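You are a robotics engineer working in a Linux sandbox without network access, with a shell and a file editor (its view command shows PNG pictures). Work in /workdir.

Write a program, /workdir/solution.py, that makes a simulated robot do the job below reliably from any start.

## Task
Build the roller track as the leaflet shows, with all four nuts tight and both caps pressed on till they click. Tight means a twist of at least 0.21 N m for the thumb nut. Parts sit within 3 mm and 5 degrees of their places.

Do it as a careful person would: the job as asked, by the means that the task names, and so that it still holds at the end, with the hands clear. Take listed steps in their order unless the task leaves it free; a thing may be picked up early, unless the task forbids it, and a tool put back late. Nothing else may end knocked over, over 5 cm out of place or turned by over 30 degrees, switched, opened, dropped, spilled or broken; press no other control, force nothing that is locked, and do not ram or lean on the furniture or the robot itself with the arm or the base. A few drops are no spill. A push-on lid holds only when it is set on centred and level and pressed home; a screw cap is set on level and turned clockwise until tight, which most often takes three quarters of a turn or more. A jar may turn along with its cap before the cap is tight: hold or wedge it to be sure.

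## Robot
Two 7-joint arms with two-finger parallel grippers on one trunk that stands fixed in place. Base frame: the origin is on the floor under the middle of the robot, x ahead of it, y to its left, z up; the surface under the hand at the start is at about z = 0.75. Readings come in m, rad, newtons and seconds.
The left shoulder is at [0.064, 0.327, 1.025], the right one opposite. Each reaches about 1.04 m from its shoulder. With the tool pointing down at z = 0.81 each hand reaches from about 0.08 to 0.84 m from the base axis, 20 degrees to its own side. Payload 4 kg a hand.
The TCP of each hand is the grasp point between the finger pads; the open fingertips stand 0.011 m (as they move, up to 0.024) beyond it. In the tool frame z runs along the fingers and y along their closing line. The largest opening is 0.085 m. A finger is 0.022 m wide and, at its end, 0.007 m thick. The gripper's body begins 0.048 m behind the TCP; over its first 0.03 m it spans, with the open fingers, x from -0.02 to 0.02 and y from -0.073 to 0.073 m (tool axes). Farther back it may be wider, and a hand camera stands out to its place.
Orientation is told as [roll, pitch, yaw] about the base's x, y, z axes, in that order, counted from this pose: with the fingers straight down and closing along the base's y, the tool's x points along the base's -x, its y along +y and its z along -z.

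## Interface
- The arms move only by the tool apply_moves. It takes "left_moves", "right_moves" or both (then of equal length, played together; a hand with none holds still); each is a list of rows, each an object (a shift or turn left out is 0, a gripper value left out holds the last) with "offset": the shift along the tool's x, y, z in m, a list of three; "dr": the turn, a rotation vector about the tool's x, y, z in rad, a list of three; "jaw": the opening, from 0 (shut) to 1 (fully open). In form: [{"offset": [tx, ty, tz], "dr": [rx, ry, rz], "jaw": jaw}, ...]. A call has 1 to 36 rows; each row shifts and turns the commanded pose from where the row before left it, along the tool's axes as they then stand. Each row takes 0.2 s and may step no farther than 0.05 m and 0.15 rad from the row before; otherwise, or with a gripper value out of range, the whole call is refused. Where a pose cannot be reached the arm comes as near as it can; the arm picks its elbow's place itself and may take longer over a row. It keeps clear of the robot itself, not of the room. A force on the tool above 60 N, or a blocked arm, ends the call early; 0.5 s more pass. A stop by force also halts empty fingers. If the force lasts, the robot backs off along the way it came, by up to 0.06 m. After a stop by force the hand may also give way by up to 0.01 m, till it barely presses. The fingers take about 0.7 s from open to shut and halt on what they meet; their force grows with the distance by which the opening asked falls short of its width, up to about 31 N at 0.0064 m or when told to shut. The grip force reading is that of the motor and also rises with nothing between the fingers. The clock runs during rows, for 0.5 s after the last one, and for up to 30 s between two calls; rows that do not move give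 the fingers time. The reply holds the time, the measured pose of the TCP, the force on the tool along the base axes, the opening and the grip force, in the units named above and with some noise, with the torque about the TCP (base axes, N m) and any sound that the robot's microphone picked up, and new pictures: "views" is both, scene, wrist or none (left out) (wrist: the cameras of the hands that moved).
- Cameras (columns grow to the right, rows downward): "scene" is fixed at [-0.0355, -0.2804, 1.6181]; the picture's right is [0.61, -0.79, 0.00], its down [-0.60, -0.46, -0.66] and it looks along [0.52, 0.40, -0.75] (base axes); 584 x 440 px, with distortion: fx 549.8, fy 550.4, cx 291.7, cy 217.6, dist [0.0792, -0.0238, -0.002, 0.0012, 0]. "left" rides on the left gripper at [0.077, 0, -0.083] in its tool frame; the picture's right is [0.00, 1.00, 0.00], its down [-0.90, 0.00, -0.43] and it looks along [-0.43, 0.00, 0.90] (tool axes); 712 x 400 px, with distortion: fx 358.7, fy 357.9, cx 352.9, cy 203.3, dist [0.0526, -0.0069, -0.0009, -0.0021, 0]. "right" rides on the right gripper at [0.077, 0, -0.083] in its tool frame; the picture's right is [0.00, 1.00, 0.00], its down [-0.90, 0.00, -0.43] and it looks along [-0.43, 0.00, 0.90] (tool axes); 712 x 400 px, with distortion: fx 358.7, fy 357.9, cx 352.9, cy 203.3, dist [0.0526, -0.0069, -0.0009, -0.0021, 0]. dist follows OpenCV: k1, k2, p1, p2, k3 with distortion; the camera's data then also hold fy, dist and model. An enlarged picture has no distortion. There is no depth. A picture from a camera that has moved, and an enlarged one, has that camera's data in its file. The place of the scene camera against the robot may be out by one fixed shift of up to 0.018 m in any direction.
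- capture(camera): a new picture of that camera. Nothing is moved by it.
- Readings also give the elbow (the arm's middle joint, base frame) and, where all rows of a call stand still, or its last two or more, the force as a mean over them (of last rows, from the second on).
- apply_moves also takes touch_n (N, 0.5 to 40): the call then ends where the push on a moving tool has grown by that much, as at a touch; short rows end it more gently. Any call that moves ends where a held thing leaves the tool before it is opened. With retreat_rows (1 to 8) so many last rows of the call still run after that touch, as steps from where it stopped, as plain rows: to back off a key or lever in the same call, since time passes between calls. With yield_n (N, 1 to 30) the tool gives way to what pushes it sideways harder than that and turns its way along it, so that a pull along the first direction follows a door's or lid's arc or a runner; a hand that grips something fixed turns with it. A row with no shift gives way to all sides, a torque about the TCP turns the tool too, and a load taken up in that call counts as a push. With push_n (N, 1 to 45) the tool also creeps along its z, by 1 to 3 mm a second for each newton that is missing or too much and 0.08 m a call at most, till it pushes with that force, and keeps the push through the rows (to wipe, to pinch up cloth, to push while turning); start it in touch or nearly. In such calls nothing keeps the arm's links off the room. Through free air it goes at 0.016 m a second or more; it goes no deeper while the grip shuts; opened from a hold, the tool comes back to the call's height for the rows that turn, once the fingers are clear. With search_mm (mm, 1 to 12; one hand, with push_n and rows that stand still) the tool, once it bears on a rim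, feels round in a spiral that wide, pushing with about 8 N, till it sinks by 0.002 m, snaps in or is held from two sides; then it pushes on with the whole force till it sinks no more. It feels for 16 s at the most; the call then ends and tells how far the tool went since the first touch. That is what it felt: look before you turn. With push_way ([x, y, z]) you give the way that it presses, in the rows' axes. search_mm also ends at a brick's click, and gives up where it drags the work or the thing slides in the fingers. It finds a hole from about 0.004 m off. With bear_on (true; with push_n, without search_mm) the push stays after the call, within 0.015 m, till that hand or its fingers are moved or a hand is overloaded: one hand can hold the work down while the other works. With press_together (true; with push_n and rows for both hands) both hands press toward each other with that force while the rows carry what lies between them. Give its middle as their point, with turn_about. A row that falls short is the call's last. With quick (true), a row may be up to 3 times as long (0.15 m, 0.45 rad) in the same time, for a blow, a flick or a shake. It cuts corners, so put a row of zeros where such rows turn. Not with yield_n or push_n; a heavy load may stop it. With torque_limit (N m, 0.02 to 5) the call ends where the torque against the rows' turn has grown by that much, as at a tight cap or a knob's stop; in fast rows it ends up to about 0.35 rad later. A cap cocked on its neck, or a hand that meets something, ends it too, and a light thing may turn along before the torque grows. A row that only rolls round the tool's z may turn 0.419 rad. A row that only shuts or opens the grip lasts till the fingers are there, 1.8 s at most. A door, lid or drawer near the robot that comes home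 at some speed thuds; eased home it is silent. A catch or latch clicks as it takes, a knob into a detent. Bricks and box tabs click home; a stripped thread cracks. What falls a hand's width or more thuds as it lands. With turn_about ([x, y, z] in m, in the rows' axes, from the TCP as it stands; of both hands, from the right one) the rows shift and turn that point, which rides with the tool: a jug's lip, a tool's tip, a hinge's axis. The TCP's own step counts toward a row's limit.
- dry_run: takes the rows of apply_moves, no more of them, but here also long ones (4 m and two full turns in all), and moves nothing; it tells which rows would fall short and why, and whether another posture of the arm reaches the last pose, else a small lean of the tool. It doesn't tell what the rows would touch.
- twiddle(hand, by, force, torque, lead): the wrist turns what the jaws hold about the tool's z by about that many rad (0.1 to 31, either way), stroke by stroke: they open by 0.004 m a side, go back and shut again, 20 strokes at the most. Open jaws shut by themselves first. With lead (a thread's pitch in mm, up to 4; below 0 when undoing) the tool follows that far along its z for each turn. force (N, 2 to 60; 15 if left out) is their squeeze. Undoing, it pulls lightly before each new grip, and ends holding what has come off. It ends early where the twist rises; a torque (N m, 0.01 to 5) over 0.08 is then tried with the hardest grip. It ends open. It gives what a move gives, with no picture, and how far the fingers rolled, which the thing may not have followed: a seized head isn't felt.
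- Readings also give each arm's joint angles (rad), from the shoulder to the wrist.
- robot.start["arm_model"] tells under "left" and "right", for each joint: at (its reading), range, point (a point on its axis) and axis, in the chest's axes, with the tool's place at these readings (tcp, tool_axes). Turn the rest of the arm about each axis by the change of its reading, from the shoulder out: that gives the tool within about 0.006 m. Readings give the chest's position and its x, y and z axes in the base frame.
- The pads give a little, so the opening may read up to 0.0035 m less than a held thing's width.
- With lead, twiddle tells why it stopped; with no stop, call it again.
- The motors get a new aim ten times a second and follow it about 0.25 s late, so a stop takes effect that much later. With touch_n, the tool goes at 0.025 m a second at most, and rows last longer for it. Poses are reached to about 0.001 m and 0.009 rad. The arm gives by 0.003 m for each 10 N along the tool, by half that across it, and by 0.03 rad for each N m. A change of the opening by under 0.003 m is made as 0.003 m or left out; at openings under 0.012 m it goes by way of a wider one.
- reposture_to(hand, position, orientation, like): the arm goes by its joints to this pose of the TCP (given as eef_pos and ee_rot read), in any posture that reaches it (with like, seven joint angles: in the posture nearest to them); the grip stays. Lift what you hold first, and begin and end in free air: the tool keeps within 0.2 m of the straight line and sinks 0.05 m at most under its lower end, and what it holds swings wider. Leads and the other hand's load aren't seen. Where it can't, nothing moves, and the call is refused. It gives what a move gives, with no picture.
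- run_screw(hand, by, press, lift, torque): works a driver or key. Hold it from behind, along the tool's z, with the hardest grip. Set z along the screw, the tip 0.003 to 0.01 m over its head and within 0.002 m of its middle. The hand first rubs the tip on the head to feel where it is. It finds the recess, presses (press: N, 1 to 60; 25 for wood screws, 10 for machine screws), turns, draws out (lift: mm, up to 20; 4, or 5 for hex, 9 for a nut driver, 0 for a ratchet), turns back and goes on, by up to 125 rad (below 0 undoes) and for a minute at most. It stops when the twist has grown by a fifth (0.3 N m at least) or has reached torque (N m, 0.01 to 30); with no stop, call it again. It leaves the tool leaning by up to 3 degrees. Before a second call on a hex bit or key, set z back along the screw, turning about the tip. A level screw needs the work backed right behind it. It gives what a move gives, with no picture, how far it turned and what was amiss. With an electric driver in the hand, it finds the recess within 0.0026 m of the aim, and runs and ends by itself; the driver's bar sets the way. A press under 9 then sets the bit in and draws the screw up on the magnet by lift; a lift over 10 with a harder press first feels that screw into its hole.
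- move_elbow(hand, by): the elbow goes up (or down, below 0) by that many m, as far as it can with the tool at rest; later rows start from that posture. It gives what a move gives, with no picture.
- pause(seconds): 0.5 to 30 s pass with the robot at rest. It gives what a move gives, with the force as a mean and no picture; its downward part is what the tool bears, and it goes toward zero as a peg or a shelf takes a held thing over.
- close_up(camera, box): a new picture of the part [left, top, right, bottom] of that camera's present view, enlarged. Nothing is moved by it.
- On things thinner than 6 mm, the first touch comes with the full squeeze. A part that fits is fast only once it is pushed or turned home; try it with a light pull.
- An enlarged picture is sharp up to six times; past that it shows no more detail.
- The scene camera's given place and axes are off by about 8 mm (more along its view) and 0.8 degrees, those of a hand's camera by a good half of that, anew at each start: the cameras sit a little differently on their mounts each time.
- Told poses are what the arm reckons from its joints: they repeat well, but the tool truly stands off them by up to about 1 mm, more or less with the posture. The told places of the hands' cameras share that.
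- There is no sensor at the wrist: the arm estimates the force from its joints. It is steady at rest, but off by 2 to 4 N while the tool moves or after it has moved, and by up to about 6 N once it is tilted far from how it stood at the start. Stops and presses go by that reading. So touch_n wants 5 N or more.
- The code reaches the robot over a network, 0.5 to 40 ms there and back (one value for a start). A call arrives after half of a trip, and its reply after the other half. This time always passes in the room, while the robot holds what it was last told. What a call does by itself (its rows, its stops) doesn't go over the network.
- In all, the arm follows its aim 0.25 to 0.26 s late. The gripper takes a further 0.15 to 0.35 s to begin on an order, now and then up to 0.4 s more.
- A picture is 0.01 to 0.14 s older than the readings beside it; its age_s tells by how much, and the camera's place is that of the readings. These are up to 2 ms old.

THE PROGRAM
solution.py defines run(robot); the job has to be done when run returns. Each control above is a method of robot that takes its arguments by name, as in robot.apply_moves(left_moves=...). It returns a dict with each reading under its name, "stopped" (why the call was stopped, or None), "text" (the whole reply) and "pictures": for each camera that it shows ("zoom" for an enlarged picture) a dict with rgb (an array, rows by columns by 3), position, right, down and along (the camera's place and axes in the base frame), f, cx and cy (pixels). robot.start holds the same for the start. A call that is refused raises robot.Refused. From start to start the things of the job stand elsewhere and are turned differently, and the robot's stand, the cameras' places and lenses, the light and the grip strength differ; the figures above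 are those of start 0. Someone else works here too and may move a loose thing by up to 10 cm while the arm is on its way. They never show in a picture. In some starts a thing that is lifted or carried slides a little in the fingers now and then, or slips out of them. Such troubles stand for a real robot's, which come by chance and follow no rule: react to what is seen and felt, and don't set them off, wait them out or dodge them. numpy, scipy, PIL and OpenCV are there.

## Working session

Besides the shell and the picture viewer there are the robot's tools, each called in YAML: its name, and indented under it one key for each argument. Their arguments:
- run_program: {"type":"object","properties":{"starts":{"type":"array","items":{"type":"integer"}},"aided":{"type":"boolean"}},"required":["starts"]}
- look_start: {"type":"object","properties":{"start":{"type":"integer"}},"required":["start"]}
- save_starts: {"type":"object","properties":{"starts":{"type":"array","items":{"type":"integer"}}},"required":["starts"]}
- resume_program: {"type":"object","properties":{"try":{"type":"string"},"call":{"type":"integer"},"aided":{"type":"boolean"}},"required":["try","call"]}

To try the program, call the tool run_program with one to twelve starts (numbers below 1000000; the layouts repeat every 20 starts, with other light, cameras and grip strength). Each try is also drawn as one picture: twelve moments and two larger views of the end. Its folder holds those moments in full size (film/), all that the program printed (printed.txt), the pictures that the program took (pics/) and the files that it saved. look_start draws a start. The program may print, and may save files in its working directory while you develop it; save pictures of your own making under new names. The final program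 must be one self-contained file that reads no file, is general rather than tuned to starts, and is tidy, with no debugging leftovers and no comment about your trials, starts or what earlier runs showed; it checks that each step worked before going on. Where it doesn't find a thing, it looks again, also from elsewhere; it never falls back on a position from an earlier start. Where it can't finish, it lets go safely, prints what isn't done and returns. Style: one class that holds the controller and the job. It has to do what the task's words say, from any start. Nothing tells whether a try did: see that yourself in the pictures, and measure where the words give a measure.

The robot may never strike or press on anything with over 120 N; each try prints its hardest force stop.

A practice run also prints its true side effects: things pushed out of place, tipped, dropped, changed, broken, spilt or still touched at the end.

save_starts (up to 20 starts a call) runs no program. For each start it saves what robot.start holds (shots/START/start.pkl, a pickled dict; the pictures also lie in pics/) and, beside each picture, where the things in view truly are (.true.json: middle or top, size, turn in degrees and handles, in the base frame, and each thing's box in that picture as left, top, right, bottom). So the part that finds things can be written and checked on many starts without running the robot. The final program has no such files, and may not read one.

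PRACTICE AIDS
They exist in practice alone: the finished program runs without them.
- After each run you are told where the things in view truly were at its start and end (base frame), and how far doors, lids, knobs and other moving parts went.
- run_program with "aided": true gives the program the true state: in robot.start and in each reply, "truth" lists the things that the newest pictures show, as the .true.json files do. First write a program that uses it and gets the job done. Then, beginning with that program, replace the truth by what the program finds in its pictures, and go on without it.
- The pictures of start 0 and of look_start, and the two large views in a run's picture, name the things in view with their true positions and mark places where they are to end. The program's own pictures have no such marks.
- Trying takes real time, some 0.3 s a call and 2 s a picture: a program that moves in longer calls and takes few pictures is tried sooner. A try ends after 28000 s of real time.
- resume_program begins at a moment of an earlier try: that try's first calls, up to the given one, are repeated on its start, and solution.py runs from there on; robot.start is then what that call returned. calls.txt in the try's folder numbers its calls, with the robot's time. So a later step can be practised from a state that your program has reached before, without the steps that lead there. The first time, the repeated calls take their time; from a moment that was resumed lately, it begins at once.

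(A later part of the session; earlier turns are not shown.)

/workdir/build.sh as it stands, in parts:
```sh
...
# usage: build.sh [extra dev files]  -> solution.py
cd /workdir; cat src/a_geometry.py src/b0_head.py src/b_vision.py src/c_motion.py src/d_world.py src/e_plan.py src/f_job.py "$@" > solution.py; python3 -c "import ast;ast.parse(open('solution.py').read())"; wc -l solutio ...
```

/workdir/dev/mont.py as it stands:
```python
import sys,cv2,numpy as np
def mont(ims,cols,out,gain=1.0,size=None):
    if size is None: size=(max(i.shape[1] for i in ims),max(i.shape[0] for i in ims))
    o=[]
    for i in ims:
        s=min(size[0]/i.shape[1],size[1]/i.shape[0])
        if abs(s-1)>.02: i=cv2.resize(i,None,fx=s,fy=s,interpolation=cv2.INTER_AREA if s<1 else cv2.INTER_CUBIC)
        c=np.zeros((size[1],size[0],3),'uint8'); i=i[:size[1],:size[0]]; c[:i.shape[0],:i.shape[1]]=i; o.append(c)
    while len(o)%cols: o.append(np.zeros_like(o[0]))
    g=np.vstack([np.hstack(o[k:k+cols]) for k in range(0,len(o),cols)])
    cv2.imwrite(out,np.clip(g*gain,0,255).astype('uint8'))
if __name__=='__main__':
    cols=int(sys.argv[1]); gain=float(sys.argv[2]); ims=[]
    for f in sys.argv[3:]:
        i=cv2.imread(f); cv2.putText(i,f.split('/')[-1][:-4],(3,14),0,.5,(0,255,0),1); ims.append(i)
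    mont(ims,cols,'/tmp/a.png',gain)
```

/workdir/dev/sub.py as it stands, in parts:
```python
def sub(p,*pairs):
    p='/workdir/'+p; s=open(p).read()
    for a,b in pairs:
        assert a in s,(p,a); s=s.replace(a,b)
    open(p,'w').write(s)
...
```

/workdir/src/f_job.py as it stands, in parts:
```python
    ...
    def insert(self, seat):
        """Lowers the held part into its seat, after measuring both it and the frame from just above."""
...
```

```bash
cd /workdir; cat dev/evc.sh; for s in 127 144 148 150 159; do echo "=== $s"; grep -B14 TROUBLE runs/028_start$s/trace.txt | cut -c1-250 | tail -9; done
```

```text
#!/bin/bash
# condensed events: evc.sh RUN [from] [to]
grep -v '^#[0-9]* t[0-9]*     ' /workdir/runs/$1/trace.txt | grep -E "identify|TROUBLE|loose|inhand|confirm|plandrag|plan [a-z ]* (\{\}|\{'final': False, 'slant.*\}) [0-9.]*s \(" | sed -E "s/\{'final.*\}/aside/; s/np.float64//g; s/array//g; s/ x\[.*//; s/  */ /g; s/'//g; s/[()]//g; s/ [0-9.]+s / /" | awk -v a=${2:-0} -v b=${3:-99999} '{n=substr($1,2)+0} n>=a && n<=b' | uniq | cut -c1-150
=== 127
#209 t335     apply r [ 0.6552 -0.1392  0.903 ] [-0.   -0.   -2.18] F [-0.8, 0.0, -2.0] Mz -0.1 w 0.0572 q [ 0.1  0.9 -0.5  0.9  0.4  1.4  0.4] 
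#210 t336     apply r [ 0.6549 -0.139   0.8376] [ 0.   -0.   -2.18] F [-0.9, -2.4, -0.1] Mz -0.04 w 0.0572 q [ 0.1  1.  -0.5  1.   0.5  1.2  0.4] 
#211 t336 identify sup 0.84 [0.6  0.7  0.6  0.76] thumb nut [ 0.6553 -0.1397  0.7576] z[0. 0. 1.] x[ 0.587 -0.809] 
#211 t336 plan thumb nut {} 0.5s ('right', 0.82, 'pick', array([-129.,   -0.,    0.]), 'place', array([-150.,   -0.,    0.]), 'grip', array([ 0. , -0. , 19.4]), 0.011)
#212 t338     apply r [ 0.6558 -0.139   0.8371] [ 0.   -0.   -2.25] F [-1.0, -1.8, -0.8] Mz -0.17 w 0.0392 q [ 0.1  1.  -0.5  1.   0.4  1.2  0.3] 
#213 t340     apply r [ 0.6551 -0.14    0.7966] [-0.    0.   -2.26] F [-0.8, -2.5, -0.4] Mz 0.09 w 0.0392 q [ 0.1  1.  -0.5  1.1  0.5  1.1  0.3] 
#214 t342     apply r [ 0.6552 -0.1399  0.7768] [-0.    0.   -2.26] F [-1.5, -1.8, -0.1] Mz 0.0 w 0.0392 q [ 0.1  1.1 -0.5  1.1  0.5  1.1  0.3] 
#215 t343     apply r [ 0.6552 -0.14    0.7768] [-0.    0.   -2.25] F [-2.0, -2.4, -0.1] Mz -0.01 w 0.0 q [ 0.1  1.1 -0.5  1.1  0.5  1.1  0.3] 
#215 t343 TROUBLE the fingers did not close on the thumb nut as they should
=== 144
#325 t581     apply r [ 0.8542 -0.225   0.9038] [ 0.    0.34 -3.07] F [0.9, -3.5, 0.3] Mz 0.22 w 0.06 q [ 0.1  1.1 -0.2  0.4  0.2  1.2 -0.1] 
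#326 t583     apply r [ 0.8552 -0.2235  0.8354] [-0.    0.35 -3.08] F [-0.1, -1.0, 1.3] Mz 0.18 w 0.0568 q [ 0.1  1.2 -0.2  0.6  0.2  1.  -0.1] 
#327 t583 identify sup 0.89 [0.67 0.62 0.72] thumb nut [ 0.8585 -0.2242  0.7591] z[-0. -0.  1.] x[-0.855 -0.518] 
#327 t583 plan thumb nut {} 0.1s ('right', 1.67, 'pick', array([-179.,    0.,  -20.]), 'place', array([-134.,   14.,  -14.]), 'grip', array([-1.3,  0. , 20.1]), 0.011)
#328 t584     apply r [ 0.8533 -0.2247  0.8388] [ 0.    0.35 -3.12] F [0.1, -0.4, 1.0] Mz 0.02 w 0.0387 q [ 0.1  1.2 -0.1  0.6  0.2  1.  -0.2] 
#329 t587     apply r [ 0.8523 -0.2235  0.7977] [ 0.    0.35 -3.12] F [1.6, -1.1, 1.5] Mz 0.08 w 0.0387 q [ 0.1  1.2 -0.1  0.6  0.2  0.9 -0.2] 
#330 t588     apply r [ 0.8532 -0.2243  0.7786] [-0.    0.35 -3.12] F [-1.4, -1.5, -1.4] Mz -0.01 w 0.0387 q [ 0.1  1.2 -0.1  0.7  0.2  0.9 -0.2] 
#331 t590     apply r [ 0.8532 -0.2243  0.7786] [-0.    0.35 -3.12] F [-1.5, -1.5, -1.3] Mz 0.01 w 0.0 q [ 0.1  1.2 -0.1  0.7  0.2  0.9 -0.2] 
#331 t590 TROUBLE the fingers did not close on the thumb nut as they should
=== 148
#353 t1506     apply l [ 0.3807 -0.2014  0.9037] [0.   0.   2.61] F [0.8, -0.6, 1.9] Mz 0.1 w 0.0496 q [ 1.   0.9 -0.1  1.   0.1  1.3 -0.5] 
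#354 t1507     apply l [ 0.3794 -0.2019  0.8526] [0.   0.   2.61] F [0.0, 0.4, 2.2] Mz 0.05 w 0.0496 q [ 1.   0.9 -0.1  1.1  0.1  1.2 -0.5] 
#355 t1507 identify sup 0.95 [0.87 0.89 0.9 ] end stop [ 0.3798 -0.2012  0.7742] z[-0.  0.  1.] x[-0.862  0.506] 
#355 t1507 plan end stop {} 0.5s ('left', 0.04, 'pick', array([150.,  -0.,  -0.]), 'place', array([180.,   0.,   0.]), 'grip', array([-0. , -0. , 17.9]), 0.011)
#356 t1509     apply l [ 0.3798 -0.2008  0.8514] [-0.01  0.    2.61] F [0.4, 0.0, 2.0] Mz 0.17 w 0.0307 q [ 1.   0.9 -0.1  1.1  0.1  1.2 -0.5] 
#357 t1511     apply l [ 0.3795 -0.2011  0.8121] [-0.  -0.   2.6] F [1.6, 0.5, 3.5] Mz 0.18 w 0.0307 q [ 1.   1.  -0.1  1.1  0.1  1.1 -0.5] 
#358 t1513     apply l [ 0.3797 -0.2013  0.7921] [0.   0.   2.61] F [-0.1, -1.8, 3.1] Mz 0.11 w 0.0307 q [ 1.   1.  -0.1  1.1  0.1  1.  -0.5] 
#359 t1514     apply l [ 0.3797 -0.2014  0.7921] [0.   0.   2.61] F [0.1, -1.6, 3.1] Mz 0.11 w 0.0 q [ 1.   1.  -0.1  1.1  0.1  1.  -0.5] 
#359 t1514 TROUBLE the fingers did not close on the end stop as they should
=== 150
#392 t1632     apply r [ 0.6559 -0.208   0.9128] [ 0.  -0.  -1.1] F [-2.6, 0.9, 0.6] Mz -0.16 w 0.0459 q [-0.   0.9 -0.6  1.   0.5  1.3  1.6] 
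#393 t1633     apply r [ 0.6559 -0.2105  0.8478] [-0.  -0.  -1.1] F [-1.8, 1.5, -0.8] Mz 0.16 w 0.0459 q [-0.   1.  -0.6  1.1  0.5  1.2  1.6] 
#394 t1633 identify sup 0.76 [0.61 0.74 0.61 0.85] cap [ 0.6562 -0.2089  0.7684] z[0. 0. 1.] x[0.624 0.781] 
#394 t1633 plan cap {} 0.2s ('right', 0.51, 'pick', array([-54.,  -0.,   0.]), 'place', array([-120.,   -0.,    0.]), 'grip', array([ 0.,  0., 20.]), 0.011)
#395 t1635     apply r [ 0.6559 -0.2081  0.8479] [ 0.01  0.   -0.94] F [-1.7, 2.0, 0.5] Mz 0.04 w 0.0272 q [-0.1  1.  -0.6  1.1  0.5  1.2  1.7] 
#396 t1637     apply r [ 0.6557 -0.2095  0.8086] [-0.    0.   -0.93] F [-1.7, 1.6, -0.5] Mz 0.18 w 0.0272 q [-0.1  1.  -0.6  1.2  0.5  1.1  1.7] 
#397 t1639     apply r [ 0.6571 -0.2085  0.7876] [-0.    0.   -0.93] F [-2.0, 0.7, -0.2] Mz 0.1 w 0.0272 q [-0.1  1.  -0.6  1.2  0.5  1.1  1.7] 
#398 t1640     apply r [ 0.6572 -0.2084  0.7888] [-0.    0.   -0.93] F [-1.5, 1.0, -1.3] Mz 0.0 w 0.0 q [-0.1  1.  -0.6  1.2  0.5  1.1  1.7] 
#398 t1640 TROUBLE the fingers did not close on the cap as they should
=== 159
#172 t271 identify sup 0.95 [0.84 0.9  0.89 0.9 ] guide rail [0.4711 0.0796 0.7656] z[ 0. -0.  1.] x[0.001 1.   ] 
#172 t271 plan guide rail {} 0.1s ('left', 0.06, 'pick', array([90.,  0.,  0.]), 'place', array([90.,  0., -0.]), 'grip', array([ 0. ,  0. , 19.4]), 0.011)
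#173 t272     apply l [0.4711 0.0801 0.845 ] [0.01 0.   1.57] F [0.1, 0.9, -0.2] Mz 0.12 w 0.0299 q [ 0.2  0.7 -0.6  1.7  0.5  0.9  0.6] 
#174 t274     apply l [0.4717 0.0788 0.8043] [0.   0.   1.57] F [0.5, 2.0, 0.8] Mz 0.08 w 0.0299 q [ 0.2  0.8 -0.5  1.7  0.5  0.8  0.6] 
#175 t276     apply l [0.4707 0.0798 0.7852] [-0.   -0.    1.57] F [0.1, 1.4, 1.1] Mz 0.05 w 0.0299 q [ 0.2  0.8 -0.5  1.7  0.6  0.8  0.6] 
#176 t277     apply l [0.4708 0.0798 0.7854] [-0.   -0.    1.57] F [0.1, 1.4, 1.4] Mz 0.05 w 0.0187 q [ 0.2  0.8 -0.5  1.7  0.6  0.8  0.6] 
#177 t278     apply l [0.4711 0.0798 0.8056] [-0.01 -0.    1.57] F [0.0, 1.0, -2.6] Mz 0.1 w 0.0187 q [ 0.2  0.8 -0.5  1.7  0.5  0.8  0.6] 
#178 t280     apply l [0.5258 0.0901 0.9036] [ 0.   -0.    1.57] F [-1.4, 0.4, -0.4] Mz 0.18 w 0.0 q [ 0.1  0.7 -0.6  1.4  0.4  1.1  0.8] stopped in row 5 (left hand): the held thing left the tool; the commanded pose is now the measured one
#178 t280 TROUBLE the left hand did not get where it was going (stopped in row 5 (left hand): the held thing left the tool; the commanded pose is now the measured one)
```

```bash
cd /workdir; for s in 127 144 148 150; do echo "=== $s"; grep -A400 TROUBLE runs/028_start$s/trace.txt | grep identify | head -12 | cut -c1-150 | grep -E "nut|stop|cap" | head -6; done; python3 - <<'E'
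import sys; sys.path.insert(0,'dev')
import cv2, glob, numpy as np
from mont import mont
im=cv2.imread('runs/028_start121/film.png'); print(im.shape)
E
```

```text
=== 127
#249 t415 identify sup 0.79 [0.65 0.53 0.79] thumb nut [ 0.2812 -0.1579  0.7619] z[-0.64 -0.11  0.76] x[-0.747 -0.133] 
#270 t454 identify sup 0.88 [0.75 0.7  0.76 0.79] thumb nut [ 0.7259 -0.193   0.7574] z[0. 0. 1.] x[0.949 0.314] 
#289 t497 identify sup 0.88 [0.63 0.82 0.82 0.76] thumb nut [ 0.428  -0.2804  0.7654] z[ 0. -0.  1.] x[ 0.899 -0.437] 
#308 t533 identify sup 0.74 [0.7  0.48 0.57 0.78] thumb nut [ 0.3155 -0.3589  0.7662] z[-0. -0.  1.] x[-0.364 -0.932] 
#389 t1388 identify sup 0.91 [0.79 0.76 0.88 0.91] end stop [ 0.4815 -0.1671  0.7726] z[0. 0. 1.] x[ 0.999 -0.038] 
#409 t1424 identify sup 0.80 [0.62 0.71 0.78 0.85] cap [ 0.6573 -0.2067  0.7581] z[ 0. -0.  1.] x[ 0.977 -0.215] 
=== 144
#366 t662 identify sup 0.84 [0.48 0.77 0.67 0.74] thumb nut [ 0.8662 -0.3108  0.7595] z[-0. -0.  1.] x[-0.909 -0.417] 
#385 t703 identify sup 0.88 [0.63 0.79 0.79] thumb nut [ 0.7991 -0.3847  0.7674] z[0. 0. 1.] x[-0.981  0.195] 
#404 t740 identify sup 0.88 [0.67 0.77 0.81 0.78] thumb nut [ 0.7704 -0.4442  0.7672] z[-0.  0.  1.] x[-0.993  0.122] 
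#485 t1571 identify sup 0.95 [0.89 0.85 0.89 0.91] end stop [ 0.5955 -0.3039  0.7735] z[ 0. -0.  1.] x[ 1.    -0.005] 
#503 t1594 identify sup 0.79 [0.72 0.67 0.67 0.86] cap [ 0.7134 -0.3401  0.7677] z[0. 0. 1.] x[-0.981 -0.196] 
#522 t1630 identify sup 0.81 [0.75 0.67 0.69 0.88] cap [ 0.63   -0.4158  0.7671] z[-0. -0.  1.] x[-0.808 -0.589] 
=== 148
#393 t1583 identify sup 0.84 [0.74 0.74 0.73 0.92] end stop [ 0.4583 -0.2009  0.7736] z[ 0. -0.  1.] x[-0.87   0.492] 
#413 t1614 identify sup 0.83 [0.78 0.75 0.7  0.84] cap [ 0.4354 -0.2873  0.7663] z[-0. -0.  1.] x[-0.636 -0.772] 
#432 t1646 identify sup 0.83 [0.71 0.72 0.74 0.85] cap [ 0.631  -0.3189  0.7584] z[-0. -0.  1.] x[-0.85  -0.526] 
=== 150
#433 t1709 identify sup 0.67 [0.31 0.69 0.6  0.84] cap [ 0.6483 -0.1255  0.7693] z[0. 0. 1.] x[-0.83   0.557] 
(1000, 1280, 3)
```

View /workdir/runs/028_start125/film.png

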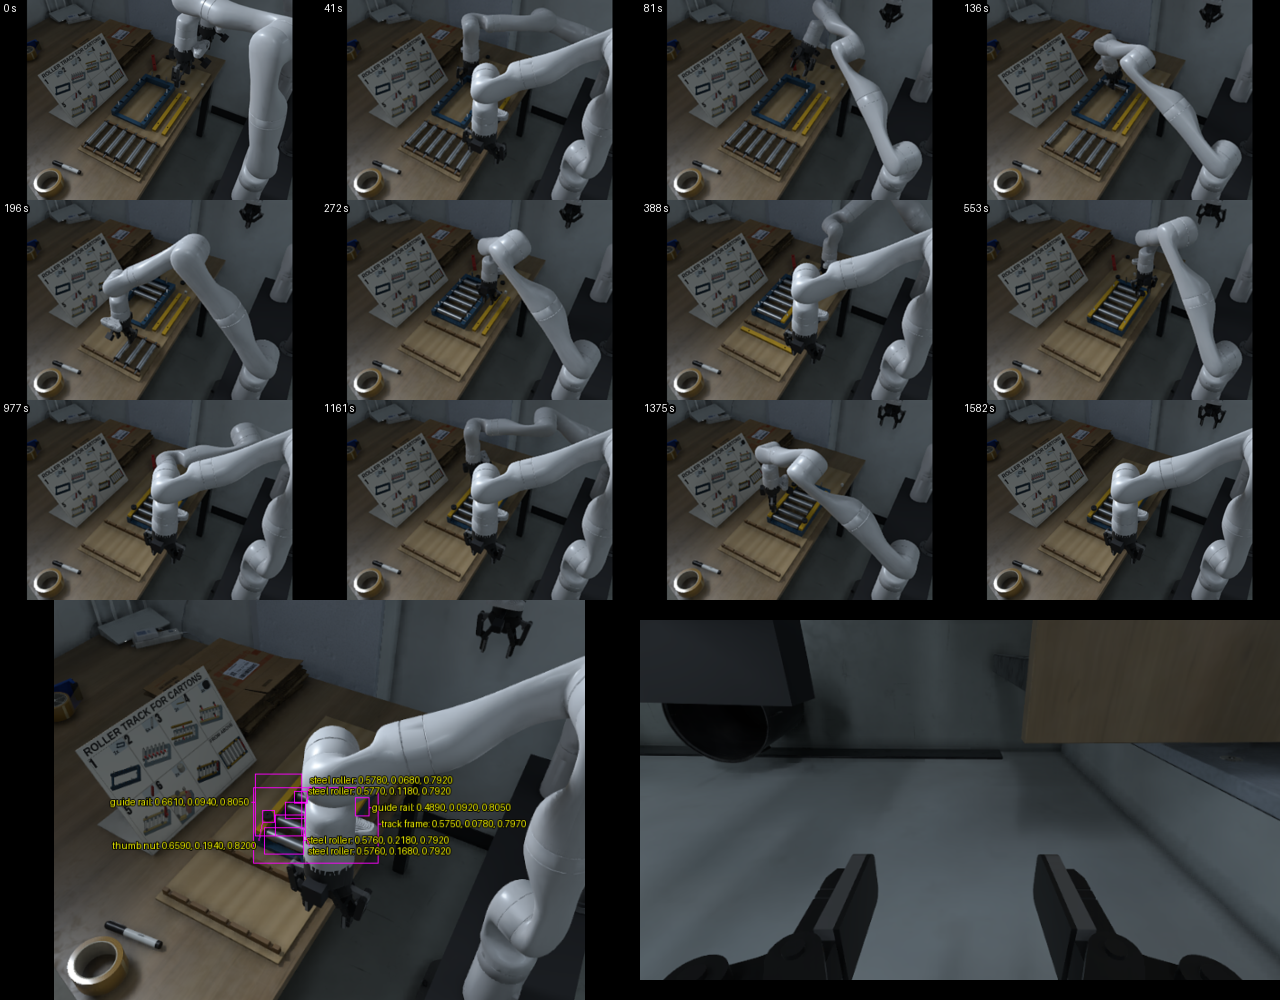

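```bash
cd /workdir; tail -22 runs/028_start125/calls.txt | cut -c1-260; grep -c . runs/028_start125/calls.txt; grep twiddle runs/028_start125/calls.txt | cut -c1-260 | head -5; ls runs/028_start125/pics | tail -12
```

```text
520 1550.0 s apply_moves
521 1550.7 s apply_moves
522 1551.6 s apply_moves
523 1553.7 s apply_moves
524 1555.8 s apply_moves
525 1557.9 s apply_moves
526 1559.4 s apply_moves
527 1560.5 s apply_moves
528 1561.5 s apply_moves
529 1562.9 s apply_moves
530 1564.0 s apply_moves
531 1564.7 s apply_moves
532 1565.8 s apply_moves
533 1567.9 s apply_moves
534 1570.0 s apply_moves
535 1572.1 s apply_moves
536 1573.6 s apply_moves
537 1574.7 s apply_moves
538 1575.8 s apply_moves
539 1577.2 s apply_moves
540 1577.9 s apply_moves
541 1581.9 s reposture_to
541
385 725.9 s twiddle
388 802.2 s twiddle
390 828.3 s twiddle
400 904.7 s twiddle
402 977.4 s twiddle
555_zoom.json
555_zoom.png
558_zoom.json
558_zoom.png
567_zoom.json
567_zoom.png
568_right.json
568_right.png
574_right.json
574_right.png
575_zoom.json
575_zoom.png
```

```bash
cd /workdir; grep -h twidd runs/02[248]_*/trace.txt | sed -E 's/.*q \[[^]]*\] //; s/[0-9]+\.?[0-9]*/N/g' | sort | uniq -c | sort -rn | head; grep -h twidd runs/028_start125/trace.txt | sed -E 's/.*q \[[^]]*\] //' | head -10
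```

```text
    292 fingers rolled: N | strokes: N
    140 fingers rolled: N | strokes: N | stopped: the twist at the wrist rose to the torque asked for
      4 fingers rolled: N | strokes: N | stopped: it turns too hard, or the strokes slip, at about N N m
fingers rolled: 17.977 | strokes: 6
fingers rolled: 17.977 | strokes: 6
fingers rolled: 1.99 | strokes: 3 | stopped: the twist at the wrist rose to the torque asked for
fingers rolled: 17.279 | strokes: 6
fingers rolled: 15.708 | strokes: 6
fingers rolled: 4.957 | strokes: 5 | stopped: the twist at the wrist rose to the torque asked for
fingers rolled: 17.279 | strokes: 6
fingers rolled: 12.566 | strokes: 5
fingers rolled: 8.325 | strokes: 5 | stopped: the twist at the wrist rose to the torque asked for
fingers rolled: 13.963 | strokes: 5
```

```bash
cd /workdir; python3 - <<'E'
exec(open('/workdir/dev/sub.py').read())
sub('src/f_job.py',("""abs(float(re.search(r'rolled: *(\\S+)', text)[1]))""","""sum(abs(float(each)) for each in re.findall(r'rolled: *(\\S+)', text))"""))
E
grep -n "rolled" src/f_job.py; awk 'length>120' src/*.py; ./build.sh; python3 -m pyflakes solution.py 2>&1 | head; grep -nE "open\(|pickle|truth|aided|start ?[0-9]" solution.py; tail -5 solution.py; rm -rf /tmp/src_029; cp -r src /tmp/src_029; md5sum solution.py
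```

```text
228:        nut.turned += np.sign(by) * sum(abs(float(each)) for each in re.findall(r'rolled: *(\S+)', text))
1393 solution.py
python3.13: No module named pyflakes
                print(f'Not done: {missing} of {len(kind.seats)} {kind.name}s.')


def run(robot):
    RollerTrack(robot).run()
126a0a9cb32c01869ab4015088e76fed  solution.py
```

```bash
cd /workdir; python3 - <<'E'
import ast,re,collections
s=open('solution.py').read(); t=ast.parse(s)
defs=[n.name for n in ast.walk(t) if isinstance(n,(ast.FunctionDef,ast.ClassDef))]
for n in t.body:
    if isinstance(n,ast.Assign):
        for x in ast.walk(n.targets[0]):
            if isinstance(x,ast.Name): defs.append(x.id)
    if isinstance(n,(ast.Import,ast.ImportFrom)): defs+= [(a.asname or a.name) for a in n.names]
print('unused:',[d for d in defs if len(re.findall(r'\b'+d+r'\b',s))<2])
attrs=collections.Counter(re.findall(r'self\.(\w+)',s)); print('once:',[a for a,c in attrs.items() if c<2 and a not in defs])
print(sum(abs(float(e)) for e in re.findall(r'rolled: *(\S+)','fingers rolled: -17.977\nstrokes: 6')))
E
```

```text
unused: ['__init__']
once: []
17.977
```

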